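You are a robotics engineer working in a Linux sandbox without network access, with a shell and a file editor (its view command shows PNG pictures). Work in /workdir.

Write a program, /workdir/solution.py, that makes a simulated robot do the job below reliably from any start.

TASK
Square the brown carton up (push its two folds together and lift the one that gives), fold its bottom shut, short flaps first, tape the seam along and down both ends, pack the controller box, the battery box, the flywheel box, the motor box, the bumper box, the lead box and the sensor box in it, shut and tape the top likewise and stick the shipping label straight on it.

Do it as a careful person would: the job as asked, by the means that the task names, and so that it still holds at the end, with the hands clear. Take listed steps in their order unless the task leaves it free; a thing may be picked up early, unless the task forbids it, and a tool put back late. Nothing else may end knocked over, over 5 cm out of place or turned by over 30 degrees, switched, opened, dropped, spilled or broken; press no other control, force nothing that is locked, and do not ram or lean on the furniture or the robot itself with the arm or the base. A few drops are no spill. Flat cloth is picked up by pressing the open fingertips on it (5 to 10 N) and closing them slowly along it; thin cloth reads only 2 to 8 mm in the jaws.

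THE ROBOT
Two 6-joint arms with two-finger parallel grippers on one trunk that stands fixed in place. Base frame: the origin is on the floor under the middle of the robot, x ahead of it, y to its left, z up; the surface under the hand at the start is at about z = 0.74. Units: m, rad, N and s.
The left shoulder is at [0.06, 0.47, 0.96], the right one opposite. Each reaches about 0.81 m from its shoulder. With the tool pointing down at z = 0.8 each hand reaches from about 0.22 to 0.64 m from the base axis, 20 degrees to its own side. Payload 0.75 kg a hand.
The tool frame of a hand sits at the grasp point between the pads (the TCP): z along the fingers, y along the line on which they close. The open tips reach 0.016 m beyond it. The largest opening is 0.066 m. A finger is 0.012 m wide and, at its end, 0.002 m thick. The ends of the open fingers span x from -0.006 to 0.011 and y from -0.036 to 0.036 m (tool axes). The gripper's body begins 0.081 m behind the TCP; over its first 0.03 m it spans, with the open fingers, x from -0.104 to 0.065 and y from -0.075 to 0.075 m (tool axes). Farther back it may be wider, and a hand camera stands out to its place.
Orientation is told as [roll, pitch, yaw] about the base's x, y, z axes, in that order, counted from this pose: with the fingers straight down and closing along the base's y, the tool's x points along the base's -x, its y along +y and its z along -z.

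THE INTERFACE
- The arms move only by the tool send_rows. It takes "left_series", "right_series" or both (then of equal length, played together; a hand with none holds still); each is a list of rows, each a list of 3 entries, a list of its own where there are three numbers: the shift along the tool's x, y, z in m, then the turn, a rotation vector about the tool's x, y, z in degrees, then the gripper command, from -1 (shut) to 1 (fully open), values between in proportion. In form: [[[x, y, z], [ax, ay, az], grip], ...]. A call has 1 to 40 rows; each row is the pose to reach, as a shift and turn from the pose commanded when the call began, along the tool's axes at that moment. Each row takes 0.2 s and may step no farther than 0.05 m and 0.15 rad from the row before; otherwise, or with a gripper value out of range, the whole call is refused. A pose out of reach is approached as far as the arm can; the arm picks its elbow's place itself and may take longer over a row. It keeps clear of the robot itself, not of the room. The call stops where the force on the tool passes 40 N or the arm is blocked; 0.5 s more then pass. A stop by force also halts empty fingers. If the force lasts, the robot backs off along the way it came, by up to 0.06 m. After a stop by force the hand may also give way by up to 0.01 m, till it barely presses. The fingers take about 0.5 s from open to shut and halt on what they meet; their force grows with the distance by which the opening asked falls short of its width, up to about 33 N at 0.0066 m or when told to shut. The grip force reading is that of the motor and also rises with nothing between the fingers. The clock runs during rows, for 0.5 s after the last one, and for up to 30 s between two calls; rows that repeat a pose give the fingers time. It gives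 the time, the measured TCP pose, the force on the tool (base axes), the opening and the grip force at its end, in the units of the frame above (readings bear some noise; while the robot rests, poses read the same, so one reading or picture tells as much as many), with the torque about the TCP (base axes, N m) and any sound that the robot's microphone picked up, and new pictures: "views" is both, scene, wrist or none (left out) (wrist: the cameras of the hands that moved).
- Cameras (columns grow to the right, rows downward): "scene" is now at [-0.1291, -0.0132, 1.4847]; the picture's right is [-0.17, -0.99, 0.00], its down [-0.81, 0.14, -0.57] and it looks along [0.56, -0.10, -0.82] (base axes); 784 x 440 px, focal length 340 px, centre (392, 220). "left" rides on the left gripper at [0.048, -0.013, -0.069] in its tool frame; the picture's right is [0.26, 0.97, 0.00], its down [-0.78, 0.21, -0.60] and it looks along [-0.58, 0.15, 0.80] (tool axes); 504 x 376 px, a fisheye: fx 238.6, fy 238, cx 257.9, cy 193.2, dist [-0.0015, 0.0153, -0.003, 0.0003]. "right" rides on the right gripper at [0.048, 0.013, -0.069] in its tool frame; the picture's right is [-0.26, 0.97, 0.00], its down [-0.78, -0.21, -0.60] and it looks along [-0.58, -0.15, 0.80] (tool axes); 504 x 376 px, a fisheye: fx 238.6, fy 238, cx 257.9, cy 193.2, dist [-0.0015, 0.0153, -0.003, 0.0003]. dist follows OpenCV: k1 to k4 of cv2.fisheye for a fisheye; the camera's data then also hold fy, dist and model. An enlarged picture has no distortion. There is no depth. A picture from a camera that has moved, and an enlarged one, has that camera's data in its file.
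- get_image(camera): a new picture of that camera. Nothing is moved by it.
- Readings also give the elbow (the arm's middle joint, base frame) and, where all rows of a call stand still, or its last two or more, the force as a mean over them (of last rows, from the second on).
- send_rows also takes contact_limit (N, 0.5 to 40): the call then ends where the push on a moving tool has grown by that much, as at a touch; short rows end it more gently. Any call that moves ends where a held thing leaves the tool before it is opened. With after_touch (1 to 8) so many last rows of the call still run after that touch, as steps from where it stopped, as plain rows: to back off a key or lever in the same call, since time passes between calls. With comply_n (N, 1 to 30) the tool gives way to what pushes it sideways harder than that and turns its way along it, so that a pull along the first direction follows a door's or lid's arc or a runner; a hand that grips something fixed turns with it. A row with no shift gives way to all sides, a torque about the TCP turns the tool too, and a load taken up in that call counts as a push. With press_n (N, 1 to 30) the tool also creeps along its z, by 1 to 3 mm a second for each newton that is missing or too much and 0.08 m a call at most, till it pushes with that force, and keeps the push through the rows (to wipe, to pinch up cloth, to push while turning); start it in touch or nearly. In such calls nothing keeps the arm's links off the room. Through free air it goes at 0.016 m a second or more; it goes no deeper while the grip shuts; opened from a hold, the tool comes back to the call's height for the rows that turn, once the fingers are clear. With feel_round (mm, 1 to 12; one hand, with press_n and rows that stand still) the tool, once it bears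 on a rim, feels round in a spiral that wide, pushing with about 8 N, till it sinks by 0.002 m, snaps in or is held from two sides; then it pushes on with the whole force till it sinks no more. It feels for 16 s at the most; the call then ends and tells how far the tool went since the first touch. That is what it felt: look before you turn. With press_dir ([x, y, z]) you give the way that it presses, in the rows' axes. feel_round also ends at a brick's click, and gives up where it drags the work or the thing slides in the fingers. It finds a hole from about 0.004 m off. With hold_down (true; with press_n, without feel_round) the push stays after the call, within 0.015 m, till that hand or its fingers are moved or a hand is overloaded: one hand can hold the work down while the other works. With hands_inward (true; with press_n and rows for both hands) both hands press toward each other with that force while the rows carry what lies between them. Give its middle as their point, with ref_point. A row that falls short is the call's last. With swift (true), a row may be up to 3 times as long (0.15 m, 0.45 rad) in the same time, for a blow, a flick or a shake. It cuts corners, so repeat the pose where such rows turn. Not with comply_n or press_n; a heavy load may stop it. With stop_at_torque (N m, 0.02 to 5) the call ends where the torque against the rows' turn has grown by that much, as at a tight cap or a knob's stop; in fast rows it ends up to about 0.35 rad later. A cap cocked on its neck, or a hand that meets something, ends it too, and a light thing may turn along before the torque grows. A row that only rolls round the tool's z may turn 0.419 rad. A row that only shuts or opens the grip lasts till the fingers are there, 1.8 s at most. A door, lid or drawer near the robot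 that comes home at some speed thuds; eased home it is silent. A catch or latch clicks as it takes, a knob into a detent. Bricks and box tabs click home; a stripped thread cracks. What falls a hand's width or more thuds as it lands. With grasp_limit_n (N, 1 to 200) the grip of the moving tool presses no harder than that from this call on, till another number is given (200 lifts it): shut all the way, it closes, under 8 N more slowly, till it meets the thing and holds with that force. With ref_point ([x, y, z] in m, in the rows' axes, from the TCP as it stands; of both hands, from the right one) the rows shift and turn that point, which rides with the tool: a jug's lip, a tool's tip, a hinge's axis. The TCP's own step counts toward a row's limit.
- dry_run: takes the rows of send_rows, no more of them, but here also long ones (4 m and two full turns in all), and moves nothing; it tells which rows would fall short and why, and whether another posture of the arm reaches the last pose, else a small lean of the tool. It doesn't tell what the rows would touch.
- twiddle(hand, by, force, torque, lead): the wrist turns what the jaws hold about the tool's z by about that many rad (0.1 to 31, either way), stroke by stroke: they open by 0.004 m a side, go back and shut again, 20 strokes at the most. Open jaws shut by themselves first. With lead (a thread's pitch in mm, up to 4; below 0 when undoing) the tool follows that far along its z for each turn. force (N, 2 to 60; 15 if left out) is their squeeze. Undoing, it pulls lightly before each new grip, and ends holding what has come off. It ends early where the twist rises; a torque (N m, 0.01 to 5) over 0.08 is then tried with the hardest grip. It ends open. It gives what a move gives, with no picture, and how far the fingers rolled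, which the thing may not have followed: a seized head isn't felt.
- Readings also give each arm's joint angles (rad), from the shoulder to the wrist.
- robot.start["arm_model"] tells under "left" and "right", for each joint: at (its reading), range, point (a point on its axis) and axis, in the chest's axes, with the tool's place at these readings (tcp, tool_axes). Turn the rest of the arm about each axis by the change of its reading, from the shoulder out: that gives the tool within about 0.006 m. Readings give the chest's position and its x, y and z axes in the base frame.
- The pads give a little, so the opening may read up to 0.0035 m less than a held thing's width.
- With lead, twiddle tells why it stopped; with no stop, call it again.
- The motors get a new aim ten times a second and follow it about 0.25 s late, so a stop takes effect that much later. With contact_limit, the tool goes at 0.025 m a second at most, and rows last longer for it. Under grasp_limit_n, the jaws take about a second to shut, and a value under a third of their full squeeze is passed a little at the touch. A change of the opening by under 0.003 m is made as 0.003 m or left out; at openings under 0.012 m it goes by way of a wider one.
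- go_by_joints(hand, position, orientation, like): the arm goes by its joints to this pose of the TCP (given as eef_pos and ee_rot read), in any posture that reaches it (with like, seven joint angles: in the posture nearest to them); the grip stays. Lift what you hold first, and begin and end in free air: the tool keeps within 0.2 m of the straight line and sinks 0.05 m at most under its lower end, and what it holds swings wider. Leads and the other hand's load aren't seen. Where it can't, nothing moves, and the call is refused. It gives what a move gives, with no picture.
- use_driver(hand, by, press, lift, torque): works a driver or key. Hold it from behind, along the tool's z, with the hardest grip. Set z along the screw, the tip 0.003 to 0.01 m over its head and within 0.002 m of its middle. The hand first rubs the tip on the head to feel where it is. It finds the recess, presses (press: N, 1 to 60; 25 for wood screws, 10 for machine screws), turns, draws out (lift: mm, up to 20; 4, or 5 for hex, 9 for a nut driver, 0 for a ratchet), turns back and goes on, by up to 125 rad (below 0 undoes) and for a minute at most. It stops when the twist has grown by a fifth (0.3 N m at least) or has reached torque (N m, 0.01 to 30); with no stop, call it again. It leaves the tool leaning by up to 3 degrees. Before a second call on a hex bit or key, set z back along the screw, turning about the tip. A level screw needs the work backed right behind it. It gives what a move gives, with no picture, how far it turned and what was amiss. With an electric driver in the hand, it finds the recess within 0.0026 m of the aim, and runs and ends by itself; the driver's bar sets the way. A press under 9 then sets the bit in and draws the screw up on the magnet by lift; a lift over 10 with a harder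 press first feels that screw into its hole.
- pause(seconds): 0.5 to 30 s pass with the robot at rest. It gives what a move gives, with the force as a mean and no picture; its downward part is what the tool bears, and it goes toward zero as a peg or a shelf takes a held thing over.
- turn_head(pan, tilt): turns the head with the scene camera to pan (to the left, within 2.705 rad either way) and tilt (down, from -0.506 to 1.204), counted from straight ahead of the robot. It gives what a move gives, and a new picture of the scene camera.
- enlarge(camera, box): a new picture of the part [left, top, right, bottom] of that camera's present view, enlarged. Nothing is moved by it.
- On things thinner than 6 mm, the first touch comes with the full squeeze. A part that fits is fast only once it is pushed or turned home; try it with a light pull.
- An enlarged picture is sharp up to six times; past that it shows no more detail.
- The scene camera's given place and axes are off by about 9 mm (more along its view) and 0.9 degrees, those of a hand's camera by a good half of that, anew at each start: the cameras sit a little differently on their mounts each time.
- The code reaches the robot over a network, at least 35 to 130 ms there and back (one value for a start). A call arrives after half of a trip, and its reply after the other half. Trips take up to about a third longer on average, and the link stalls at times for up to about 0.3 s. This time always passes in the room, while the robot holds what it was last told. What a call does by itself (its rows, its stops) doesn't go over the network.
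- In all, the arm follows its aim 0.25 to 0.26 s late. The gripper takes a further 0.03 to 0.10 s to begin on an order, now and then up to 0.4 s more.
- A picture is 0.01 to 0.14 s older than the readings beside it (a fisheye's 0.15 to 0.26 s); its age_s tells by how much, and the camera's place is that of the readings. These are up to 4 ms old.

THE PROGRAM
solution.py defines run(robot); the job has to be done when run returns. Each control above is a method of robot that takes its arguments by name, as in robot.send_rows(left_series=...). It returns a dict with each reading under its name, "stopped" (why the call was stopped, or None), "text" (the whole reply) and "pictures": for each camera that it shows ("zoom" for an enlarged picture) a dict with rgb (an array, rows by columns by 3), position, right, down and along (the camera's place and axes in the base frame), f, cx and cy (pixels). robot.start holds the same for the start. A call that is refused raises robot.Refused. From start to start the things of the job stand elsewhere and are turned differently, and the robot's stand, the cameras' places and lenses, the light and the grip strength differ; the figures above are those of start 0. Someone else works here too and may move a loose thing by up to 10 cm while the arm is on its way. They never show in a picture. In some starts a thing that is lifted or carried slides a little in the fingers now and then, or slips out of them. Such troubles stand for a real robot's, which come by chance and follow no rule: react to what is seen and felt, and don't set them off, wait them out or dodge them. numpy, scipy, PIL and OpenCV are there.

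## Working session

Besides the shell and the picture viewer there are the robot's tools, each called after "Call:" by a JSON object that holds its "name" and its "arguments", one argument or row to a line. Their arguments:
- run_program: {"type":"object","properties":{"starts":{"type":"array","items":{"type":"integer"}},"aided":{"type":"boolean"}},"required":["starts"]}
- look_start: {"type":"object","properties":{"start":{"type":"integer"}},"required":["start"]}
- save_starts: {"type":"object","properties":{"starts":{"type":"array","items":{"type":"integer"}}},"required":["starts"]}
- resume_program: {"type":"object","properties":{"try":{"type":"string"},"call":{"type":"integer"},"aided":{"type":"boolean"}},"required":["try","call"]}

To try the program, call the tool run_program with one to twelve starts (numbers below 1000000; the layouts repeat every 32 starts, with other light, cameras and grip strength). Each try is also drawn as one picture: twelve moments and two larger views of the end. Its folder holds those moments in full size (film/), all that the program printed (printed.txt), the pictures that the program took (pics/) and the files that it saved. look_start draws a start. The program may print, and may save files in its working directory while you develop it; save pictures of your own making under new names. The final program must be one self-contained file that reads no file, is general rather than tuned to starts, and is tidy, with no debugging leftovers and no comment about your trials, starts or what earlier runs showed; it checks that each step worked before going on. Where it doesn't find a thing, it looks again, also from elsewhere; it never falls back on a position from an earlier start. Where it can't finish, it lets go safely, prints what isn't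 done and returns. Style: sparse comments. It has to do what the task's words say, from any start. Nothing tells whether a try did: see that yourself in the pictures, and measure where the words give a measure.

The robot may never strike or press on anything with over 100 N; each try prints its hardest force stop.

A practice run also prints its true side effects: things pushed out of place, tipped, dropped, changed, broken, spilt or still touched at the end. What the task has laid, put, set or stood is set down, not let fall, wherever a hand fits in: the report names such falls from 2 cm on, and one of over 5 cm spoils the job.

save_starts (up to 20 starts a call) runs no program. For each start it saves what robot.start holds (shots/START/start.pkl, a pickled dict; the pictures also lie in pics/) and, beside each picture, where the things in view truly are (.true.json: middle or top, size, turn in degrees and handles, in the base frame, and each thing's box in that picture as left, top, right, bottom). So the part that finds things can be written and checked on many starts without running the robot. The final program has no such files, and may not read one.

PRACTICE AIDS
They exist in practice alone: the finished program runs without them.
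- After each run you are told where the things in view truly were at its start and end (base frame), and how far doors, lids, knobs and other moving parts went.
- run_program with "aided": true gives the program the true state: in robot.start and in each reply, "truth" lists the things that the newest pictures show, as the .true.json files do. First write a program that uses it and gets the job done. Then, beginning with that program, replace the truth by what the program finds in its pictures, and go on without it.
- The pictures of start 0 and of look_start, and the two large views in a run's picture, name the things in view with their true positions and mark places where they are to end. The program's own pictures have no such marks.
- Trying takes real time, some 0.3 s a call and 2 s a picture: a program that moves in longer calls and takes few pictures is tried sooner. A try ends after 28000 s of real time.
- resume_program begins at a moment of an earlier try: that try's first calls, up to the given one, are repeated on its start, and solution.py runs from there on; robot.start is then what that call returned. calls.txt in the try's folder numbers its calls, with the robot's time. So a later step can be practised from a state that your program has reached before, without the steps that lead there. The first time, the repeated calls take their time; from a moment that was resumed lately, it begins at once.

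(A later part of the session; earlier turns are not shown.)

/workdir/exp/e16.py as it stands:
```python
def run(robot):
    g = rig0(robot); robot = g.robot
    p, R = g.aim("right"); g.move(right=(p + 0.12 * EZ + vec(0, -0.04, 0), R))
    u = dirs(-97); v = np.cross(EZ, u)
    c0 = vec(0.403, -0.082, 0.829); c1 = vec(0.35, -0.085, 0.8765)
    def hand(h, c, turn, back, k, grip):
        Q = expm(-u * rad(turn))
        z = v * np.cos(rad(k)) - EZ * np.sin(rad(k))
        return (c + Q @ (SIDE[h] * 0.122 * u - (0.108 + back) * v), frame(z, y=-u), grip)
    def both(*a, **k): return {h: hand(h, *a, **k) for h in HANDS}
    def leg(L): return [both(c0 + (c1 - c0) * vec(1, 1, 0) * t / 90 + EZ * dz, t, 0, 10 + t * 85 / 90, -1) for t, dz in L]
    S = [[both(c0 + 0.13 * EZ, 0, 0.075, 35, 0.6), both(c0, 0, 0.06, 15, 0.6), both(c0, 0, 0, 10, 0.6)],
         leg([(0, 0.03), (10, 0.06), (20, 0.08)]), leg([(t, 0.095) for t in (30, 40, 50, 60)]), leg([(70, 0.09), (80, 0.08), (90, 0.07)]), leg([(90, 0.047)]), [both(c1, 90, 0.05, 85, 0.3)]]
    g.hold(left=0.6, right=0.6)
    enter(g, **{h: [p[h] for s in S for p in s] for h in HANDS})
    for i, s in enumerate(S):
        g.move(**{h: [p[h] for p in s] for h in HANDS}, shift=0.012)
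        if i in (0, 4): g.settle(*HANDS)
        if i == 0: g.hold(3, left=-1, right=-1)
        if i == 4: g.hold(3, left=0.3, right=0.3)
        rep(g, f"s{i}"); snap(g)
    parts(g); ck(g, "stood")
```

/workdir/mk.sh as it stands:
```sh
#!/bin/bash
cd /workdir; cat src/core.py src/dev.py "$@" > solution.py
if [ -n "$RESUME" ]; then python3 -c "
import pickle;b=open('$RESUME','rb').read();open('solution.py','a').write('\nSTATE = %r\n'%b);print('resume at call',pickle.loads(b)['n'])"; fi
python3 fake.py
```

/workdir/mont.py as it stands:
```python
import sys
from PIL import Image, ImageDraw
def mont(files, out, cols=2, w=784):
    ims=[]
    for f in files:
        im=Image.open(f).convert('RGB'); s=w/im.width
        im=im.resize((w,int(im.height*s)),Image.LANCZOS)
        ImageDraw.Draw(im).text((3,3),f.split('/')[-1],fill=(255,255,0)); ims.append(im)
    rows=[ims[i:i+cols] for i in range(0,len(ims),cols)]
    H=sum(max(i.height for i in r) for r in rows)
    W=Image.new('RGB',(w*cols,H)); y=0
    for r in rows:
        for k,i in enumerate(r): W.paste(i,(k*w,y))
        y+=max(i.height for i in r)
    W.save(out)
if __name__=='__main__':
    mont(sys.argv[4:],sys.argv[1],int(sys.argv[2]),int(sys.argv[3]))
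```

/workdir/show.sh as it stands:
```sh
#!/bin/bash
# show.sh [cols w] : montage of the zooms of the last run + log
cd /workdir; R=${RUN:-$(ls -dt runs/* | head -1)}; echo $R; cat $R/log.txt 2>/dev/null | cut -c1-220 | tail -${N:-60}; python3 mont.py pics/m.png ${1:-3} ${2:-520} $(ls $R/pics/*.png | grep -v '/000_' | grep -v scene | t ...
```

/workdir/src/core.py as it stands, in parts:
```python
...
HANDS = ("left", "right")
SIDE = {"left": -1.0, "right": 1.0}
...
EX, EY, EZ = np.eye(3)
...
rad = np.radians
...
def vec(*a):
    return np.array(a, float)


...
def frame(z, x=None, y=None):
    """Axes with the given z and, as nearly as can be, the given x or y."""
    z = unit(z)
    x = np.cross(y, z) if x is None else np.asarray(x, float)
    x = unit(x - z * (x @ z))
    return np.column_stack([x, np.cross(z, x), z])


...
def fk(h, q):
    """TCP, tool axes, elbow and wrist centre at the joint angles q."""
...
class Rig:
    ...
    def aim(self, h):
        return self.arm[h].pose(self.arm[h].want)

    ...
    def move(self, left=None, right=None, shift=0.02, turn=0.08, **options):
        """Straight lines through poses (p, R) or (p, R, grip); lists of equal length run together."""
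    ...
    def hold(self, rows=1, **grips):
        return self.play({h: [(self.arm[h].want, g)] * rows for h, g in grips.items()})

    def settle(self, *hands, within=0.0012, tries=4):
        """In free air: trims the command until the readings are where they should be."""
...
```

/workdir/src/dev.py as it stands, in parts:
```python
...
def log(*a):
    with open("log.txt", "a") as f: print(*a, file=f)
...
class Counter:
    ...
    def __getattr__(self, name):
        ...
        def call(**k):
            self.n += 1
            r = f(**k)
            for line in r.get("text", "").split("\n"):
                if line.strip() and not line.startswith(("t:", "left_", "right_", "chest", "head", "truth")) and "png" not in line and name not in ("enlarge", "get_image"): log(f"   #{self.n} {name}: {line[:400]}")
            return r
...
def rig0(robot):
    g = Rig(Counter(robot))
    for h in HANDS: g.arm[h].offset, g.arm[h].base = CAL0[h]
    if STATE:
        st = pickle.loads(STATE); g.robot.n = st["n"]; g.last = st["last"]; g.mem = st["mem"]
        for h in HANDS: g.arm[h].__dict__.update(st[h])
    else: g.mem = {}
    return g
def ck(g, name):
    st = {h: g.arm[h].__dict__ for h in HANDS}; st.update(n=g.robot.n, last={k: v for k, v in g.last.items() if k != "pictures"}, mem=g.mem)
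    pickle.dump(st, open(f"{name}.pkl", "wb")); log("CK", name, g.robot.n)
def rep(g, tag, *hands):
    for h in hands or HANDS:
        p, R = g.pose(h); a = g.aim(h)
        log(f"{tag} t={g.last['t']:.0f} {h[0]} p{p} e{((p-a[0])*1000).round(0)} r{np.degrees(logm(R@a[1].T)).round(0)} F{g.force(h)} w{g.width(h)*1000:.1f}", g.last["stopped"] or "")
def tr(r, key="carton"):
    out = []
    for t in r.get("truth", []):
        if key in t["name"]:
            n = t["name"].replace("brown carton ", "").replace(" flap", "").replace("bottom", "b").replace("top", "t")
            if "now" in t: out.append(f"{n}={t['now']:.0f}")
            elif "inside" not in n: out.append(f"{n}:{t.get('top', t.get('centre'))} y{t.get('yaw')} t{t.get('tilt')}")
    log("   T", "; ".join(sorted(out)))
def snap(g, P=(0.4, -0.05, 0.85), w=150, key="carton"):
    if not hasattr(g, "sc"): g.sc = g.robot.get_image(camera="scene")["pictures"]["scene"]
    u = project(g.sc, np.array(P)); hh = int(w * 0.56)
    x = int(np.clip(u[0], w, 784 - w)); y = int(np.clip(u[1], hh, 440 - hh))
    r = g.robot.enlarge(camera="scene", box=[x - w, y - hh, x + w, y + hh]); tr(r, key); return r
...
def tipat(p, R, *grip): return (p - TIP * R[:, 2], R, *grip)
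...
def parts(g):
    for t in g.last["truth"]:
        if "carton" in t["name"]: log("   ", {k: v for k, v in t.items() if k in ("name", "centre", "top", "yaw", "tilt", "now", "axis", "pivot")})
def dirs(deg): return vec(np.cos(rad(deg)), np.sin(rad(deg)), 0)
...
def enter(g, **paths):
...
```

View /workdir/runs/024_start0/film.png

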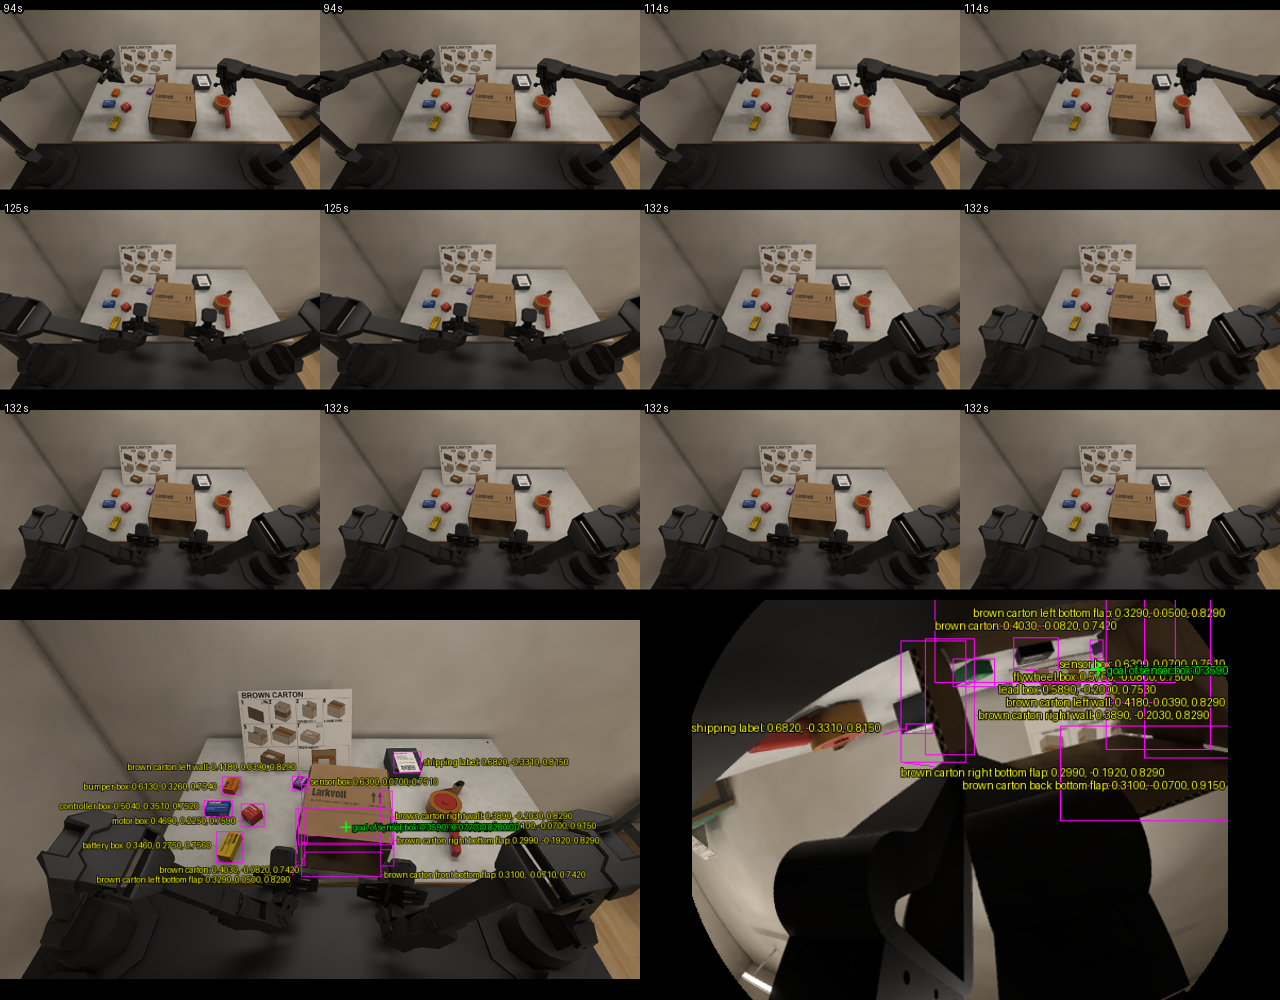

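```bash
cd /workdir; cat > exp/e17.py <<'E'
def run(robot):
    g = rig0(robot); robot = g.robot
    h = "right"
    g.hold(right=-1)
    p0, R0 = fk(h, g.arm[h].sent)[:2]
    for y in (-0.1, -0.25):
      for x in (0.0, 0.08, 0.12, 0.15, 0.17, 0.19, 0.21, 0.24):
        rows = [[(R0.T @ (vec(x, y, z) - p0)).tolist(), [0, 0, 0], -1] for z in (1.0, 0.9, 0.86, 0.7)]
        log(x, y)
        try: robot.dry_run(right_series=rows)
        except Exception as e: log(e)
E
./mk.sh exp/e17.py
```

```text
fake ok 1 calls 1 s
```

Call:
{"name": "run_program", "arguments": {
  "starts": [0]
}}

```text
start 0: the program ran to its end; ended at 2 s after 17 calls; force stops 0; side effects: none; picture: runs/025_start0/film.png
truly, at the start (base frame, m): controller box middle [0.504, 0.351, 0.752], turned -90.0 degrees; brown carton inside top [0.357, -0.026, 0.828], turned -94.0 degrees; battery box middle [0.346, 0.275, 0.756], turned 169.0 degrees; flywheel box middle [0.573, -0.086, 0.75], turned 89.0 degrees; motor box middle [0.469, 0.225, 0.759], turned -131.0 degrees; bumper box middle [0.613, 0.326, 0.754], turned -10.0 degrees; lead box middle [0.589, -0.2, 0.753], turned 131.0 degrees; sensor box middle [0.63, 0.07, 0.751], turned 156.0 degrees; shipping label middle [0.682, -0.331, 0.815], turned -88.0 degrees; brown carton front bottom flap middle [0.308, -0.022, 0.742], turned to 0.0 degrees (shut 90.0, open 0.0); brown carton back bottom flap middle [0.295, -0.191, 0.752], turned to 0.0 degrees (shut 90.0, open 0.0); brown carton left bottom flap middle [0.315, 0.013, 0.749], turned to 0.0 degrees (shut 90.0, open 0.0); brown carton back wall middle [0.388, -0.199, 0.752], turned to 178.0 degrees (shut 90.0, open 0.0); brown carton left wall middle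 [0.404, 0.006, 0.749], turned to 2.0 degrees (shut 90.0, open 0.0); brown carton left top flap middle [0.494, -0.001, 0.749], turned to 0.0 degrees (shut 90.0, open 0.0); brown carton front top flap middle [0.495, -0.037, 0.742], turned to 0.0 degrees (shut 90.0, open 0.0)
truly, at the end (base frame, m): controller box middle [0.504, 0.351, 0.752], turned -90.0 degrees; brown carton inside top [0.357, -0.026, 0.828], turned -94.0 degrees; battery box middle [0.346, 0.275, 0.756], turned 169.0 degrees; flywheel box middle [0.573, -0.086, 0.75], turned 89.0 degrees; motor box middle [0.469, 0.225, 0.759], turned -131.0 degrees; bumper box middle [0.613, 0.326, 0.754], turned -10.0 degrees; lead box middle [0.589, -0.2, 0.753], turned 131.0 degrees; sensor box middle [0.63, 0.07, 0.751], turned 156.0 degrees; shipping label middle [0.682, -0.331, 0.815], turned -88.0 degrees; brown carton front bottom flap middle [0.308, -0.022, 0.742], turned to 0.0 degrees (shut 90.0, open 0.0); brown carton back bottom flap middle [0.295, -0.191, 0.752], turned to 0.0 degrees (shut 90.0, open 0.0); brown carton left bottom flap middle [0.315, 0.013, 0.749], turned to 0.0 degrees (shut 90.0, open 0.0); brown carton back wall middle [0.388, -0.199, 0.752], turned to 178.0 degrees (shut 90.0, open 0.0); brown carton left wall middle [0.404, 0.006, 0.749], turned to 2.0 degrees (shut 90.0, open 0.0); brown carton left top flap middle [0.494, -0.001, 0.749], turned to 0.0 degrees (shut 90.0, open 0.0); brown carton front top flap middle [0.495, -0.037, 0.742], turned to 0.0 degrees (shut 90.0, open 0.0)
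truly, parts that move: brown carton front bottom flap turns from 90 (shut) to 0 (open) degrees: 0 at the start, 0 to 0 on the way, 0 at the end; brown carton back bottom flap turns from 90 (shut) to 0 (open) degrees: 0 at the start, 0 to 0 on the way, 0 at the end; brown carton left bottom flap turns from 90 (shut) to 0 (open) degrees: 0 at the start, 0 to 0 on the way, 0 at the end; brown carton back wall turns from 90 (shut) to 0 (open) degrees: 178 at the start, 178 to 178 on the way, 178 at the end; brown carton left wall turns from 90 (shut) to 0 (open) degrees: 2 at the start, 2 to 2 on the way, 2 at the end; brown carton left top flap turns from 90 (shut) to 0 (open) degrees: 0 at the start, 0 to 0 on the way, 0 at the end; brown carton front top flap turns from 90 (shut) to 0 (open) degrees: 0 at the start, 0 to 0 on the way, 0 at the end
```

```bash
cd /workdir; cat $(ls -dt runs/* | head -1)/log.txt | grep -v "allow a turn" | cut -c1-260 | head -50
```

```text
0.0 -0.1
   #2 dry_run: right hand would fall short: row 4 (row 4: the arm would meet the robot's body; short by 0.149 m and 0.0 rad; no clear posture reaches the last pose from here)
0.08 -0.1
   #3 dry_run: right hand would fall short: row 4 (row 4: the arm would meet the robot's body; short by 0.149 m and 0.0 rad; no clear posture reaches the last pose from here)
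0.12 -0.1
   #4 dry_run: right hand would fall short: row 4 (row 4: the arm would meet the robot's body; short by 0.148 m and 0.0 rad; no clear posture reaches the last pose from here)
0.15 -0.1
   #5 dry_run: right hand would fall short: row 4 (row 4: the arm would meet the robot's body; short by 0.147 m and 0.0 rad; no clear posture reaches the last pose from here)
0.17 -0.1
   #6 dry_run: right hand would fall short: row 4 (row 4: the arm would meet the robot's body; short by 0.147 m and 0.0 rad; no clear posture reaches the last pose from here)
0.19 -0.1
   #7 dry_run: right hand would fall short: row 4 (row 4: the arm would meet the robot's body; short by 0.117 m and 0.0 rad; no clear posture reaches the last pose from here)
0.21 -0.1
   #8 dry_run: right hand would fall short: row 4 (row 4: the arm would meet the robot's body; short by 0.06 m and 0.0 rad; no clear posture reaches the last pose from here; it does with the tool turned by [-0.367, 0.367, 0.0] rad about the base axes)
0.24 -0.1
   #9 dry_run: right hand would fall short: row 4 (row 4: the arm would meet the robot's body; short by 0.048 m and 0.0 rad; no clear posture reaches the last pose from here; it does with the tool turned by [-0.192, 0.192, 0.0] rad about the base axes)
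0.0 -0.25
   #10 dry_run: right hand would fall short: row 4 (row 4: the arm would meet the robot's body; short by 0.151 m and 0.0 rad; no clear posture reaches the last pose from here)
0.08 -0.25
   #11 dry_run: right hand would fall short: row 4 (row 4: the arm would meet the robot's body; short by 0.151 m and 0.0 rad; no clear posture reaches the last pose from here)
0.12 -0.25
   #12 dry_run: right hand would fall short: row 4 (row 4: the arm would meet the robot's body; short by 0.15 m and 0.0 rad; no clear posture reaches the last pose from here)
0.15 -0.25
   #13 dry_run: right hand would fall short: row 4 (row 4: the arm would meet the robot's body; short by 0.15 m and 0.0 rad; no clear posture reaches the last pose from here)
0.17 -0.25
   #14 dry_run: right hand would fall short: row 4 (row 4: the arm would meet the robot's body; short by 0.15 m and 0.0 rad; no clear posture reaches the last pose from here)
0.19 -0.25
   #15 dry_run: right hand would fall short: row 4 (row 4: the arm would meet the robot's body; short by 0.12 m and 0.0 rad; no clear posture reaches the last pose from here)
0.21 -0.25
   #16 dry_run: right hand would fall short: row 4 (row 4: the arm would meet the robot's body; short by 0.064 m and 0.0 rad; no clear posture reaches the last pose from here; it does with the tool turned by [-0.367, 0.367, 0.0] rad about the base axes)
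0.24 -0.25
   #17 dry_run: right hand would fall short: row 4 (row 4: the arm would meet the robot's body; short by 0.05 m and 0.0 rad; no clear posture reaches the last pose from here; it does with the tool turned by [-0.192, 0.192, 0.0] rad about the base axes)
```

```bash
cd /workdir
sed -i 's/if line.strip() and not line.startswith/if line.strip() and "allow a turn" not in line and not line.startswith/' src/dev.py
sed -i 's/return (c + Q @ (SIDE\[h\] \* 0.122 \* u - (0.108 + back) \* v)/return (c + Q @ (SIDE[h] * 0.122 * u - (0.112 + back) * v + (0.048 + 0.3 * back) * EZ)/; s/both(c0 + 0.13 \* EZ, 0, 0.075, 35, 0.6), both(c0, 0, 0.06, 15, 0.6), both(c0, 0, 0, 10, 0.6)/both(c0 + 0.08 * EZ, 0, 0.075, 35, 0.6), both(c0, 0, 0.055, 18, 0.6), both(c0, 0, 0, 15, 0.6)/; s/10 + t \* 85 \/ 90/15 + t * 75 \/ 90/; s/c1 = vec(0.35, -0.085/c1 = vec(0.33, -0.07/;s/both(c1, 90, 0.05, 85, 0.3)/both(c1, 90, 0.045, 80, 0.3)/' exp/e16.py;  RESUME=runs/020_start0/square.pkl ./mk.sh exp/e16.py; grep plan /tmp/fake/log.txt
```

```text
resume at call 50
fake ok 19 calls 146 s
plan left 0.36 (array([ 0.877,  0.2  ,  0.564, -1.588,  1.058,  0.79 ]), array([1.527, 0.751, 1.983, 0.059, 1.841, 2.523]))
plan right 0.29 (array([ 0.727, -0.104,  1.517, -1.418,  1.218,  0.903]), array([1.646, 0.462, 2.276, 0.012, 1.461, 2.768]))
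```

Call:
{"name": "resume_program", "arguments": {
  "try": "020_start0",
  "call": 50,
  "aided": true
}}

```text
start 0: the program ran to its end; ended at 147 s after 26 calls; force stops 0; side effects: none; picture: runs/026_start0/film.png
truly, at the start (base frame, m): controller box middle [0.504, 0.351, 0.752], turned -90.0 degrees; brown carton inside top [0.357, -0.026, 0.828], turned -94.0 degrees; battery box middle [0.346, 0.275, 0.756], turned 169.0 degrees; flywheel box middle [0.573, -0.086, 0.75], turned 89.0 degrees; motor box middle [0.469, 0.225, 0.759], turned -131.0 degrees; bumper box middle [0.613, 0.326, 0.754], turned -10.0 degrees; lead box middle [0.589, -0.2, 0.753], turned 131.0 degrees; sensor box middle [0.63, 0.07, 0.751], turned 156.0 degrees; shipping label middle [0.682, -0.331, 0.815], turned -88.0 degrees; brown carton front bottom flap middle [0.308, -0.022, 0.742], turned to 0.0 degrees (shut 90.0, open 0.0); brown carton back bottom flap middle [0.295, -0.191, 0.752], turned to 0.0 degrees (shut 90.0, open 0.0); brown carton left bottom flap middle [0.315, 0.013, 0.749], turned to 0.0 degrees (shut 90.0, open 0.0); brown carton back wall middle [0.388, -0.199, 0.752], turned to 178.0 degrees (shut 90.0, open 0.0); brown carton left wall middle [0.404, 0.006, 0.749], turned to 2.0 degrees (shut 90.0, open 0.0); brown carton left top flap middle [0.494, -0.001, 0.749], turned to 0.0 degrees (shut 90.0, open 0.0); brown carton front top flap middle [0.495, -0.037, 0.742], turned to 0.0 degrees (shut 90.0, open 0.0)
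truly, at the end (base frame, m): brown carton middle [0.305, -0.065, 0.876], turned -98.0 degrees; controller box middle [0.504, 0.351, 0.752], turned -90.0 degrees; brown carton inside top [0.391, -0.076, 0.921], turned -98.0 degrees; battery box middle [0.346, 0.275, 0.756], turned 169.0 degrees; flywheel box middle [0.576, -0.086, 0.75], turned 84.0 degrees; motor box middle [0.469, 0.225, 0.759], turned -131.0 degrees; bumper box middle [0.613, 0.326, 0.754], turned -10.0 degrees; sensor box middle [0.63, 0.07, 0.751], turned 156.0 degrees; shipping label middle [0.682, -0.331, 0.815], turned -88.0 degrees; brown carton left bottom flap middle [0.407, 0.042, 0.966], turned to -1.0 degrees (shut 90.0, open 0.0); brown carton right bottom flap middle [0.375, -0.201, 0.966], turned to -0.6 degrees (shut 90.0, open 0.0); brown carton left wall middle [0.407, 0.041, 0.876], turned to 87.4 degrees (shut 90.0, open 0.0); brown carton right wall middle [0.375, -0.201, 0.876], turned to 87.4 degrees (shut 90.0, open 0.0); brown carton front bottom flap middle [0.306, -0.065, 0.97], turned to 0.1 degrees (shut 90.0, open 0.0); brown carton back bottom flap middle [0.477, -0.095, 0.97], turned to -0.0 degrees (shut 90.0, open 0.0); brown carton back wall middle [0.477, -0.095, 0.876], turned to 92.6 degrees (shut 90.0, open 0.0)
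truly, parts that move: brown carton front bottom flap turns from 90 (shut) to 0 (open) degrees: 0 at the start, 0 to 0.1 on the way, 0.1 at the end; brown carton back bottom flap turns from 90 (shut) to 0 (open) degrees: 0 at the start, 0 to 0 on the way, -0 at the end; brown carton left bottom flap turns from 90 (shut) to 0 (open) degrees: 0 at the start, -1.2 to 0.2 on the way, -1 at the end; brown carton back wall turns from 90 (shut) to 0 (open) degrees: 178 at the start, 89.7 to 178 on the way, 92.6 at the end; brown carton left wall turns from 90 (shut) to 0 (open) degrees: 2 at the start, 2 to 90.3 on the way, 87.4 at the end; brown carton left top flap turns from 90 (shut) to 0 (open) degrees: 0 at the start, 0 to 0 on the way, -0 at the end; brown carton front top flap turns from 90 (shut) to 0 (open) degrees: 0 at the start, 0 to 0 on the way, 0 at the end; brown carton right wall turns from 90 (shut) to 0 (open) degrees: 90.3 at the start, 87.4 to 90.3 on the way, 87.4 at the end
```

```bash
cd /workdir; ./show.sh 3 520
```

```text
runs/026_start0
plan left 0.36 (array([ 0.877,  0.2  ,  0.564, -1.588,  1.058,  0.79 ]), array([1.527, 0.751, 1.983, 0.059, 1.841, 2.523]))
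plan right 0.29 (array([ 0.727, -0.104,  1.517, -1.418,  1.218,  0.903]), array([1.646, 0.462, 2.276, 0.012, 1.461, 2.768]))
s0 t=132 l p[0.307 0.053 0.875] e[ 0.  0. -2.] r[1. 0. 0.] F[-0.2  1.   0.9] w2.3 
s0 t=132 r p[ 0.277 -0.188  0.876] e[-0.  1. -1.] r[-0. -0.  1.] F[0.  0.2 0.1] w2.3 
   T back b=0; back wall=90; brown carton:[0.402, -0.08, 0.742] y-97.0 t0; front b=0; left b=-1; left wall=90; right b=-1; right t=-0; right wall=90
s1 t=136 l p[0.309 0.052 0.989] e[-5. -1. -4.] r[ 0.  0. -1.] F[ 0.  -0.8 -2.9] w2.3 
s1 t=136 r p[ 0.281 -0.189  0.991] e[-3.  1. -1.] r[0. 0. 0.] F[-0.9  1.  -3.1] w2.3 
   T back b=0; back wall=91; brown carton:[0.361, -0.075, 0.828] y-96.0 t17; front b=0; left b=-1; left wall=89; right b=0; right wall=89
s2 t=138 l p[0.35  0.048 1.044] e[-5. -1. -1.] r[ 0.  0. -0.] F[-2.   4.6 -1.5] w2.3 
s2 t=138 r p[ 0.322 -0.193  1.044] e[-4.  1. -1.] r[0. 1. 0.] F[-2.  -3.3 -1.9] w2.3 
   T back b=0; back wall=91; brown carton:[0.303, -0.067, 0.873] y-96.0 t51; left b=-0; left wall=89; right b=1; right wall=89
s3 t=140 l p[0.39  0.045 1.013] e[-2. -1.  2.] r[-0. -0. -0.] F[-4.1  7.2 -2.9] w2.3 
s3 t=140 r p[ 0.361 -0.197  1.013] e[-2.  0.  2.] r[0. 0. 0.] F[-1.6 -4.1  1.1] w2.3 
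   T back b=0; back wall=91; brown carton:[0.276, -0.063, 0.872] y-97.0 t75; front b=0; left b=0; left wall=89; right b=1; right wall=89
s4 t=145 l p[0.381 0.042 0.954] e[-11.  -3. -34.] r[ 3.  4. -1.] F[-3.4  3.4 -1.1] w42.4 
s4 t=145 r p[ 0.345 -0.194  0.954] e[-18.   2. -34.] r[-3.  6.  1.] F[-0.1 -0.6  1.1] w42.8 
   T back b=-0; brown carton:[0.305, -0.065, 0.876] y-98.0 t90; front b=0; left b=-1; left wall=87; right b=-1; right t=0; right wall=87
s5 t=147 l p[0.399 0.036 0.991] e[ -6.  -8. -43.] r[ 4.  3. -0.] F[ 2.4 -2.1 -1.6] w42.4 
s5 t=147 r p[ 0.363 -0.193  0.997] e[-13.   6. -37.] r[-4.  5.  1.] F[ 0.3  0.8 -2.4] w42.8 
   T back b=-0; back wall=93; brown carton:[0.305, -0.065, 0.876] y-98.0 t90; front b=0; left b=-1; left wall=87; right b=-1; right wall=87
    {'name': 'brown carton', 'centre': [0.305, -0.065, 0.876], 'yaw': -98.0, 'tilt': 90}
    {'name': 'brown carton inside', 'top': [0.391, -0.076, 0.921], 'yaw': -98.0}
    {'name': 'brown carton left bottom flap', 'centre': [0.407, 0.042, 0.966], 'axis': [0.98, -0.18, 0.0], 'pivot': [0.407, 0.041, 0.923], 'now': -1.0}
    {'name': 'brown carton right bottom flap', 'centre': [0.375, -0.201, 0.966], 'axis': [-0.98, 0.18, 0.0], 'pivot': [0.375, -0.201, 0.923], 'now': -0.6}
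    {'name': 'brown carton left wall', 'centre': [0.407, 0.041, 0.876], 'axis': [0.0, 0.0, 1.0], 'pivot': [0.49, 0.024, 0.876], 'now': 87.4}
    {'name': 'brown carton right wall', 'centre': [0.375, -0.201, 0.876], 'axis': [0.0, 0.0, 1.0], 'pivot': [0.292, -0.184, 0.876], 'now': 87.4}
    {'name': 'brown carton front bottom flap', 'centre': [0.306, -0.065, 0.97], 'axis': [0.13, 0.99, 0.0], 'pivot': [0.305, -0.065, 0.927], 'now': 0.1}
    {'name': 'brown carton back bottom flap', 'centre': [0.477, -0.095, 0.97], 'axis': [-0.13, -0.99, 0.0], 'pivot': [0.477, -0.095, 0.927], 'now': -0.0}
    {'name': 'brown carton back wall', 'centre': [0.477, -0.095, 0.876], 'axis': [0.0, 0.0, 1.0], 'pivot': [0.459, -0.213, 0.876], 'now': 92.6}
CK stood 76
```

View /workdir/pics/m.png

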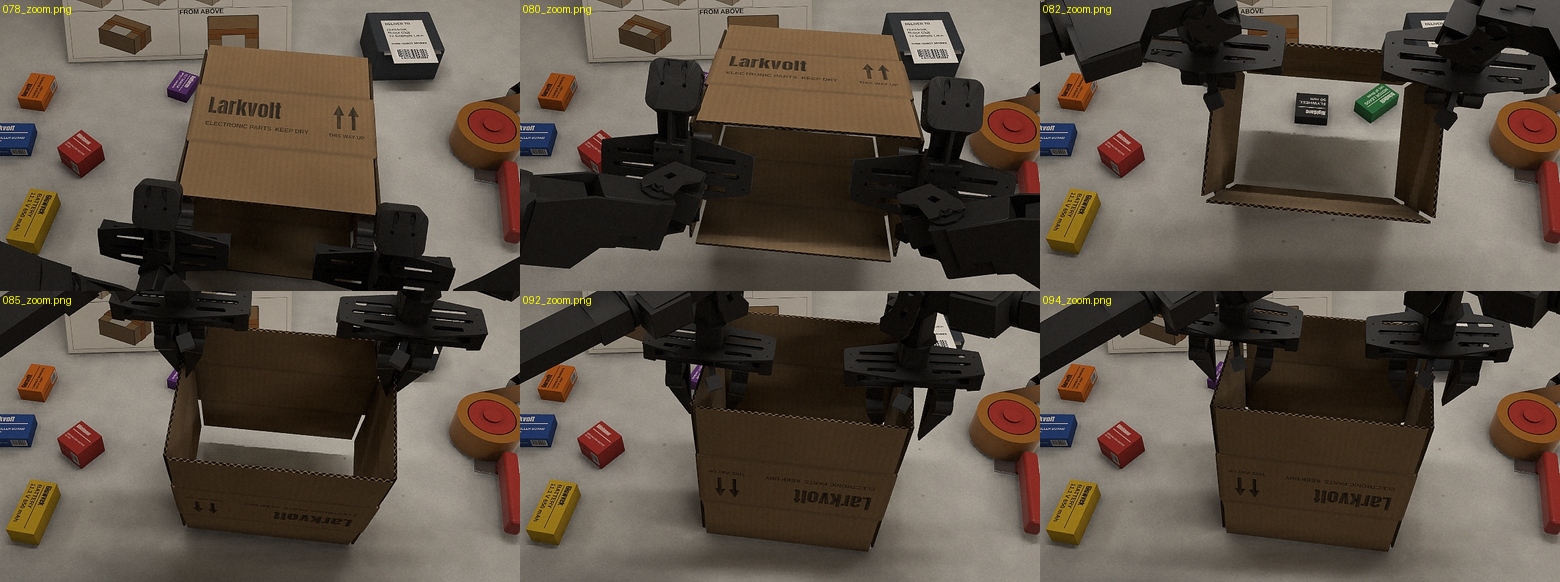

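```bash
cd /workdir
cat > exp/e18.py <<'E'
def run(robot):
    g = rig0(robot); robot = g.robot
    for h in HANDS: g.arm[h].trim[:] = 0
    u = dirs(-98); c = vec(0.391, -0.080, 0.923)
    def hand(h, th, r=0.062, out=0.0):
        o = SIDE[h] * u; th_ = rad(th)
        e = EZ * np.cos(th_) - o * np.sin(th_); n = o * np.cos(th_) + EZ * np.sin(th_)
        lean = rad(np.interp(th, [0, 60, 90, 135], [50, 35, 25, 15]))
        return tipat(c + 0.120 * o + r * e + (0.005 + out) * n, frame(-EZ * np.cos(lean) - o * np.sin(lean), x=-o), -1)
    def both(L, **k): return {h: [hand(h, t, **k) for t in L] for h in HANDS}
    g.move(**{h: (g.aim(h)[0] + SIDE[h] * u * 0.0 + 0.01 * EZ, g.aim(h)[1]) for h in HANDS})
    enter(g, **{h: [hand(h, 0, r=0.13, out=0.04)] + [hand(h, t) for t in range(0, 140, 10)] for h in HANDS})
    g.move(**both([0], out=0.025)); g.settle(*HANDS); snap(g)
    g.move(**both(range(0, 51, 10)), shift=0.008); rep(g, "50"); snap(g)
    g.move(**both(range(60, 91, 10)), shift=0.008); rep(g, "90"); snap(g)
    g.move(**both(range(80, 0, -10)), shift=0.008); tr(g.last)
    g.move(**both(range(10, 121, 10)), shift=0.008); rep(g, "120"); snap(g)
    g.move(**both([130, 140]), shift=0.008); rep(g, "140"); snap(g)
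    g.last = robot.pause(seconds=6); tr(g.last)
    g.move(**both(range(130, 40, -10)), shift=0.008); snap(g)
    g.move(**both([30], r=0.12, out=0.03)); g.last = robot.pause(seconds=10); snap(g); ck(g, "short")
E
RESUME=runs/026_start0/stood.pkl ./mk.sh exp/e18.py; grep plan /tmp/fake/log.txt
```

```text
resume at call 76
fake ok 12 calls 177 s
plan left 0.46 (array([0.504, 0.286, 0.939, 0.28 , 1.049, 1.646]), array([0.851, 0.759, 1.479, 0.988, 1.275, 2.268]))
plan right 0.73 (array([ 0.212, -0.189,  1.757,  0.252,  0.843,  1.492]), array([0.69 , 0.29 , 2.111, 1.05 , 1.144, 2.322]))
```

Call:
{"name": "resume_program", "arguments": {
  "try": "026_start0",
  "call": 76,
  "aided": true
}}

```text
start 0: the program ran to its end; ended at 196 s after 24 calls; force stops 0; side effects: none; picture: runs/027_start0/film.png
truly, at the start (base frame, m): controller box middle [0.504, 0.351, 0.752], turned -90.0 degrees; brown carton inside top [0.357, -0.026, 0.828], turned -94.0 degrees; battery box middle [0.346, 0.275, 0.756], turned 169.0 degrees; flywheel box middle [0.573, -0.086, 0.75], turned 89.0 degrees; motor box middle [0.469, 0.225, 0.759], turned -131.0 degrees; bumper box middle [0.613, 0.326, 0.754], turned -10.0 degrees; lead box middle [0.589, -0.2, 0.753], turned 131.0 degrees; sensor box middle [0.63, 0.07, 0.751], turned 156.0 degrees; shipping label middle [0.682, -0.331, 0.815], turned -88.0 degrees; brown carton front bottom flap middle [0.308, -0.022, 0.742], turned to 0.0 degrees (shut 90.0, open 0.0); brown carton back bottom flap middle [0.295, -0.191, 0.752], turned to 0.0 degrees (shut 90.0, open 0.0); brown carton left bottom flap middle [0.315, 0.013, 0.749], turned to 0.0 degrees (shut 90.0, open 0.0); brown carton back wall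 middle [0.388, -0.199, 0.752], turned to 178.0 degrees (shut 90.0, open 0.0); brown carton left wall middle [0.404, 0.006, 0.749], turned to 2.0 degrees (shut 90.0, open 0.0); brown carton left top flap middle [0.494, -0.001, 0.749], turned to 0.0 degrees (shut 90.0, open 0.0); brown carton front top flap middle [0.495, -0.037, 0.742], turned to 0.0 degrees (shut 90.0, open 0.0)
truly, at the end (base frame, m): brown carton middle [0.303, -0.064, 0.876], turned -97.0 degrees; controller box middle [0.504, 0.351, 0.752], turned -90.0 degrees; brown carton inside top [0.39, -0.075, 0.921], turned -97.0 degrees; battery box middle [0.346, 0.275, 0.756], turned 169.0 degrees; flywheel box middle [0.576, -0.086, 0.75], turned 84.0 degrees; motor box middle [0.469, 0.225, 0.759], turned -131.0 degrees; bumper box middle [0.613, 0.326, 0.754], turned -10.0 degrees; lead box middle [0.589, -0.2, 0.753], turned 131.0 degrees; sensor box middle [0.63, 0.07, 0.751], turned 156.0 degrees; shipping label middle [0.682, -0.331, 0.815], turned -88.0 degrees; brown carton right bottom flap middle [0.381, -0.157, 0.931], turned to 79.3 degrees (shut 90.0, open 0.0); brown carton left bottom flap middle [0.398, 0.001, 0.931], turned to 79.3 degrees (shut 90.0, open 0.0); brown carton back bottom flap middle [0.476, -0.093, 0.97], turned to -1.5 degrees (shut 90.0, open 0.0); brown carton front bottom flap middle [0.302, -0.064, 0.97], turned to -1.4 degrees (shut 90.0, open 0.0); brown carton right wall middle [0.374, -0.199, 0.876], turned to 87.7 degrees (shut 90.0, open 0.0); brown carton left wall middle [0.405, 0.042, 0.876], turned to 87.7 degrees (shut 90.0, open 0.0)
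truly, parts that move: brown carton front bottom flap turns from 90 (shut) to 0 (open) degrees: 0 at the start, -1.4 to 0.1 on the way, -1.4 at the end; brown carton back bottom flap turns from 90 (shut) to 0 (open) degrees: 0 at the start, -1.5 to 0 on the way, -1.5 at the end; brown carton left bottom flap turns from 90 (shut) to 0 (open) degrees: 0 at the start, -1.2 to 133.3 on the way, 79.3 at the end; brown carton back wall turns from 90 (shut) to 0 (open) degrees: 178 at the start, 89.7 to 178 on the way, 92.3 at the end; brown carton left wall turns from 90 (shut) to 0 (open) degrees: 2 at the start, 2 to 90.3 on the way, 87.7 at the end; brown carton left top flap turns from 90 (shut) to 0 (open) degrees: 0 at the start, -0.1 to 0 on the way, -0.1 at the end; brown carton front top flap turns from 90 (shut) to 0 (open) degrees: 0 at the start, 0 to 0 on the way, 0 at the end; brown carton right wall turns from 90 (shut) to 0 (open) degrees: 90.3 at the start, 87.1 to 90.3 on the way, 87.7 at the end
```

```bash
cd /workdir; ./show.sh 4 390
```

```text
runs/027_start0
plan left 0.46 (array([0.504, 0.286, 0.939, 0.28 , 1.049, 1.646]), array([0.851, 0.759, 1.479, 0.988, 1.275, 2.268]))
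plan right 0.73 (array([ 0.212, -0.189,  1.757,  0.252,  0.843,  1.492]), array([0.69 , 0.29 , 2.111, 1.05 , 1.144, 2.322]))
   T back b=-0; brown carton:[0.305, -0.065, 0.876] y-98.0 t90; front b=0; left b=-1; left wall=87; right b=-1; right t=0; right wall=87
50 t=161 l p[0.41  0.009 0.983] e[7. 4. 4.] r[ 0. -1.  1.] F[-4.1  7.2  0.7] w0.0 
50 t=161 r p[ 0.384 -0.167  0.984] e[ 5. -3.  4.] r[-0. -1. -1.] F[-2.4 -6.8  0.1] w0.0 
   T back b=-0; back wall=93; brown carton:[0.305, -0.065, 0.876] y-98.0 t90; front b=0; left b=44; left wall=87; right b=46; right wall=87
90 t=163 l p[ 0.406 -0.013  0.951] e[6. 3. 8.] r[-0. -1.  1.] F[-3.6  5.4  2.7] w0.0 
90 t=163 r p[ 0.387 -0.144  0.951] e[5. 0. 9.] r[ 1. -1. -1.] F[-2.6 -5.   3.3] w0.0 
   T back b=-1; back wall=92; brown carton:[0.305, -0.065, 0.876] y-98.0 t90; front b=-1; left b=81; left wall=88; right b=82; right wall=88
   T back b=-1; back wall=93; brown carton:[0.303, -0.064, 0.876] y-97.0 t90; front b=-1; left b=40; left wall=87; right b=40; right wall=87
120 t=172 l p[ 0.404 -0.014  0.92 ] e[ 3. -2.  9.] r[-0. -1.  0.] F[-0.6 -0.2  4.1] w0.0 
120 t=172 r p[ 0.386 -0.144  0.921] e[ 4.  5. 10.] r[ 1. -2. -0.] F[-2.4 -1.   2.9] w0.0 
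   T back b=-2; back wall=92; brown carton:[0.304, -0.065, 0.876] y-97.0 t90; front b=-1; left b=110; left wall=88; right b=110; right wall=88
140 t=174 l p[ 0.401 -0.003  0.898] e[-1. -3.  4.] r[-0. -0. -0.] F[ 2.1 -4.5  2.5] w0.0 
140 t=174 r p[ 0.382 -0.154  0.902] e[2. 5. 7.] r[ 1. -1. -0.] F[1.  2.3 4.5] w0.0 
   T back wall=92; brown carton:[0.303, -0.065, 0.876] y-97.0 t90; left b=132; left t=-0; left wall=88; right b=132; right t=0; right wall=88
   T back wall=92; brown carton:[0.303, -0.065, 0.876] y-97.0 t90; left b=133; left t=-0; left wall=88; right b=134; right t=0; right wall=88
   T back b=-2; back wall=92; brown carton:[0.303, -0.064, 0.876] y-97.0 t90; front b=-1; left b=79; left wall=88; right b=79; right wall=88
   T back b=-2; back wall=92; brown carton:[0.303, -0.064, 0.876] y-97.0 t90; front b=-1; left b=79; left wall=88; right b=79; right wall=88
CK short 100
```

View /workdir/pics/m.png

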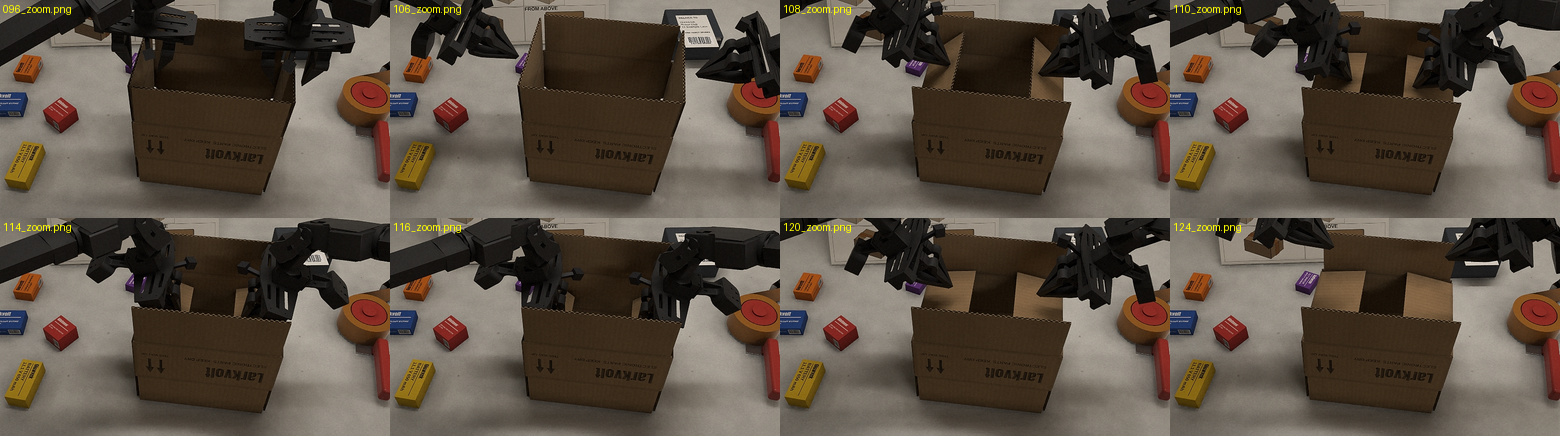

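```bash
cd /workdir
cat > exp/e19.py <<'E'
def run(robot):
    g = rig0(robot); robot = g.robot
    c0, c1, a0, a1 = vec(0.390, -0.077, 0.9905), vec(0.38, -0.13, 0.9905), 83, 20
    def pinch(t, up=0.0, grip=-1):
        a = a0 + (a1 - a0) * t; c = c0 + (c1 - c0) * t
        lean = rad(20 * (1 - t))
        return (c + 0.088 * dirs(a - 90) - 0.02 * dirs(a) + up * EZ, frame(-EZ * np.cos(lean) + dirs(a) * np.sin(lean), y=dirs(a + 90)), grip)
    lp, lR = g.aim("left"); g.move(left=(lp + vec(-0.05, 0.12, 0.03), lR))
    rp, rR = g.aim("right"); g.move(right=(rp + vec(0, 0, 0.04), rR, 0.3))
    P = [pinch(0, 0.05, 0.3), pinch(0, 0, 0.3)]; Q = [pinch(t, 0.002) for t in np.linspace(0, 1, 13)]
    enter(g, right=P + Q); g.move(right=P[1], shift=0.01); g.settle("right"); g.hold(3, right=-1); rep(g, "pinch", "right"); snap(g)
    g.move(right=Q[:7], shift=0.008, turn=0.04); rep(g, "half", "right"); snap(g)
    g.move(right=Q[7:], shift=0.008, turn=0.04); rep(g, "end", "right"); snap(g)
    g.hold(3, right=0.3); g.move(right=pinch(1, 0.07, 0.3)); snap(g); parts(g); ck(g, "yawed")
E
RESUME=runs/027_start0/short.pkl ./mk.sh exp/e19.py; grep plan /tmp/fake/log.txt
```

```text
resume at call 100
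fake ok 13 calls 225 s
plan right 0.68 (array([ 0.62 ,  0.209,  0.898,  0.005,  1.267, -0.817]), array([0.642, 0.54 , 1.532, 0.275, 1.475, 0.346]))
```

Call:
{"name": "resume_program", "arguments": {
  "try": "027_start0",
  "call": 100,
  "aided": true
}}

```text
start 0: the program ran to its end; ended at 224 s after 16 calls; force stops 0; side effects: none; picture: runs/028_start0/film.png
truly, at the start (base frame, m): controller box middle [0.504, 0.351, 0.752], turned -90.0 degrees; brown carton inside top [0.357, -0.026, 0.828], turned -94.0 degrees; battery box middle [0.346, 0.275, 0.756], turned 169.0 degrees; flywheel box middle [0.573, -0.086, 0.75], turned 89.0 degrees; motor box middle [0.469, 0.225, 0.759], turned -131.0 degrees; bumper box middle [0.613, 0.326, 0.754], turned -10.0 degrees; lead box middle [0.589, -0.2, 0.753], turned 131.0 degrees; sensor box middle [0.63, 0.07, 0.751], turned 156.0 degrees; shipping label middle [0.682, -0.331, 0.815], turned -88.0 degrees; brown carton front bottom flap middle [0.308, -0.022, 0.742], turned to 0.0 degrees (shut 90.0, open 0.0); brown carton back bottom flap middle [0.295, -0.191, 0.752], turned to 0.0 degrees (shut 90.0, open 0.0); brown carton left bottom flap middle [0.315, 0.013, 0.749], turned to 0.0 degrees (shut 90.0, open 0.0); brown carton back wall middle [0.388, -0.199, 0.752], turned to 178.0 degrees (shut 90.0, open 0.0); brown carton left wall middle [0.404, 0.006, 0.749], turned to 2.0 degrees (shut 90.0, open 0.0); brown carton left top flap middle [0.494, -0.001, 0.749], turned to 0.0 degrees (shut 90.0, open 0.0); brown carton front top flap middle [0.495, -0.037, 0.742], turned to 0.0 degrees (shut 90.0, open 0.0)
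truly, at the end (base frame, m): brown carton middle [0.349, -0.049, 0.876], turned -160.0 degrees; controller box middle [0.504, 0.351, 0.752], turned -90.0 degrees; brown carton inside top [0.379, -0.131, 0.921], turned -160.0 degrees; battery box middle [0.346, 0.275, 0.756], turned 169.0 degrees; motor box middle [0.469, 0.225, 0.759], turned -131.0 degrees; bumper box middle [0.613, 0.326, 0.754], turned -10.0 degrees; lead box middle [0.589, -0.2, 0.753], turned 131.0 degrees; sensor box middle [0.63, 0.07, 0.751], turned 156.0 degrees; shipping label middle [0.682, -0.331, 0.815], turned -88.0 degrees; brown carton back bottom flap middle [0.402, -0.215, 0.97], turned to -0.3 degrees (shut 90.0, open 0.0); brown carton right bottom flap middle [0.301, -0.161, 0.931], turned to 79.2 degrees (shut 90.0, open 0.0); brown carton back wall middle [0.402, -0.214, 0.876], turned to 92.3 degrees (shut 90.0, open 0.0); brown carton left bottom flap middle [0.45, -0.103, 0.931], turned to 79.1 degrees (shut 90.0, open 0.0); brown carton front bottom flap middle [0.348, -0.048, 0.97], turned to -1.3 degrees (shut 90.0, open 0.0); brown carton right wall middle [0.261, -0.174, 0.876], turned to 87.7 degrees (shut 90.0, open 0.0); brown carton left wall middle [0.49, -0.09, 0.876], turned to 87.7 degrees (shut 90.0, open 0.0)
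truly, parts that move: brown carton front bottom flap turns from 90 (shut) to 0 (open) degrees: 0 at the start, -1.4 to 0.1 on the way, -1.3 at the end; brown carton back bottom flap turns from 90 (shut) to 0 (open) degrees: 0 at the start, -1.5 to 0 on the way, -0.3 at the end; brown carton left bottom flap turns from 90 (shut) to 0 (open) degrees: 0 at the start, -1 to 133.3 on the way, 79.1 at the end; brown carton back wall turns from 90 (shut) to 0 (open) degrees: 178 at the start, 92.3 to 178 on the way, 92.3 at the end; brown carton left wall turns from 90 (shut) to 0 (open) degrees: 2 at the start, 2 to 87.7 on the way, 87.7 at the end; brown carton left top flap turns from 90 (shut) to 0 (open) degrees: 0 at the start, -0.1 to 0 on the way, -0.1 at the end; brown carton front top flap turns from 90 (shut) to 0 (open) degrees: 0 at the start, 0 to 0 on the way, 0 at the end; brown carton right bottom flap turns from 90 (shut) to 0 (open) degrees: -0.6 at the start, -0.6 to 133.6 on the way, 79.2 at the end
```

```bash
cd /workdir; M=4 ./show.sh 4 390
```

```text
runs/028_start0
plan right 0.68 (array([ 0.62 ,  0.209,  0.898,  0.005,  1.267, -0.817]), array([0.642, 0.54 , 1.532, 0.275, 1.475, 0.346]))
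pinch t=213 r p[ 0.474 -0.108  0.994] e[-1.  0.  3.] r[ 0. -0. -0.] F[-3.  -1.6 -0.6] w2.5 
   T back b=-1; back t=-0; back wall=92; brown carton:[0.305, -0.064, 0.876] y-97.0 t90; front b=-1; left b=79; left wall=88; right b=79; right wall=88
half t=217 r p[ 0.441 -0.173  0.993] e[-0.  1.  1.] r[-0. -0.  0.] F[4.2 2.8 1.1] w2.5 
   T back b=-0; back t=0; back wall=92; brown carton:[0.318, -0.051, 0.876] y-128.0 t90; front b=-1; left b=79; left wall=88; right b=79; right wall=88
end t=221 r p[ 0.391 -0.218  0.993] e[0. 1. 0.] r[ 0. -0.  0.] F[2.8 2.8 2. ] w2.5 
   T back b=-0; back wall=92; brown carton:[0.349, -0.049, 0.876] y-160.0 t90; front b=-1; left b=79; left wall=88; right b=79; right wall=88
   T back b=-0; back wall=92; brown carton:[0.349, -0.049, 0.876] y-160.0 t90; front b=-1; left b=79; left wall=88; right b=79; right wall=88
    {'name': 'brown carton', 'centre': [0.349, -0.049, 0.876], 'yaw': -160.0, 'tilt': 90}
    {'name': 'brown carton inside', 'top': [0.379, -0.131, 0.921], 'yaw': -160.0}
    {'name': 'brown carton back bottom flap', 'centre': [0.402, -0.215, 0.97], 'axis': [-0.94, -0.34, 0.0], 'pivot': [0.402, -0.214, 0.927], 'now': -0.3}
    {'name': 'brown carton right bottom flap', 'centre': [0.301, -0.161, 0.931], 'axis': [-0.31, 0.95, 0.0], 'pivot': [0.261, -0.174, 0.923], 'now': 79.2}
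    {'name': 'brown carton back wall', 'centre': [0.402, -0.214, 0.876], 'axis': [0.0, 0.0, 1.0], 'pivot': [0.289, -0.254, 0.876], 'now': 92.3}
    {'name': 'brown carton left bottom flap', 'centre': [0.45, -0.103, 0.931], 'axis': [0.31, -0.95, 0.0], 'pivot': [0.49, -0.09, 0.923], 'now': 79.1}
    {'name': 'brown carton front bottom flap', 'centre': [0.348, -0.048, 0.97], 'axis': [0.94, 0.34, 0.0], 'pivot': [0.349, -0.049, 0.927], 'now': -1.3}
    {'name': 'brown carton right wall', 'centre': [0.261, -0.174, 0.876], 'axis': [0.0, 0.0, 1.0], 'pivot': [0.237, -0.092, 0.876], 'now': 87.7}
    {'name': 'brown carton left wall', 'centre': [0.49, -0.09, 0.876], 'axis': [0.0, 0.0, 1.0], 'pivot': [0.514, -0.171, 0.876], 'now': 87.7}
CK yawed 116
```

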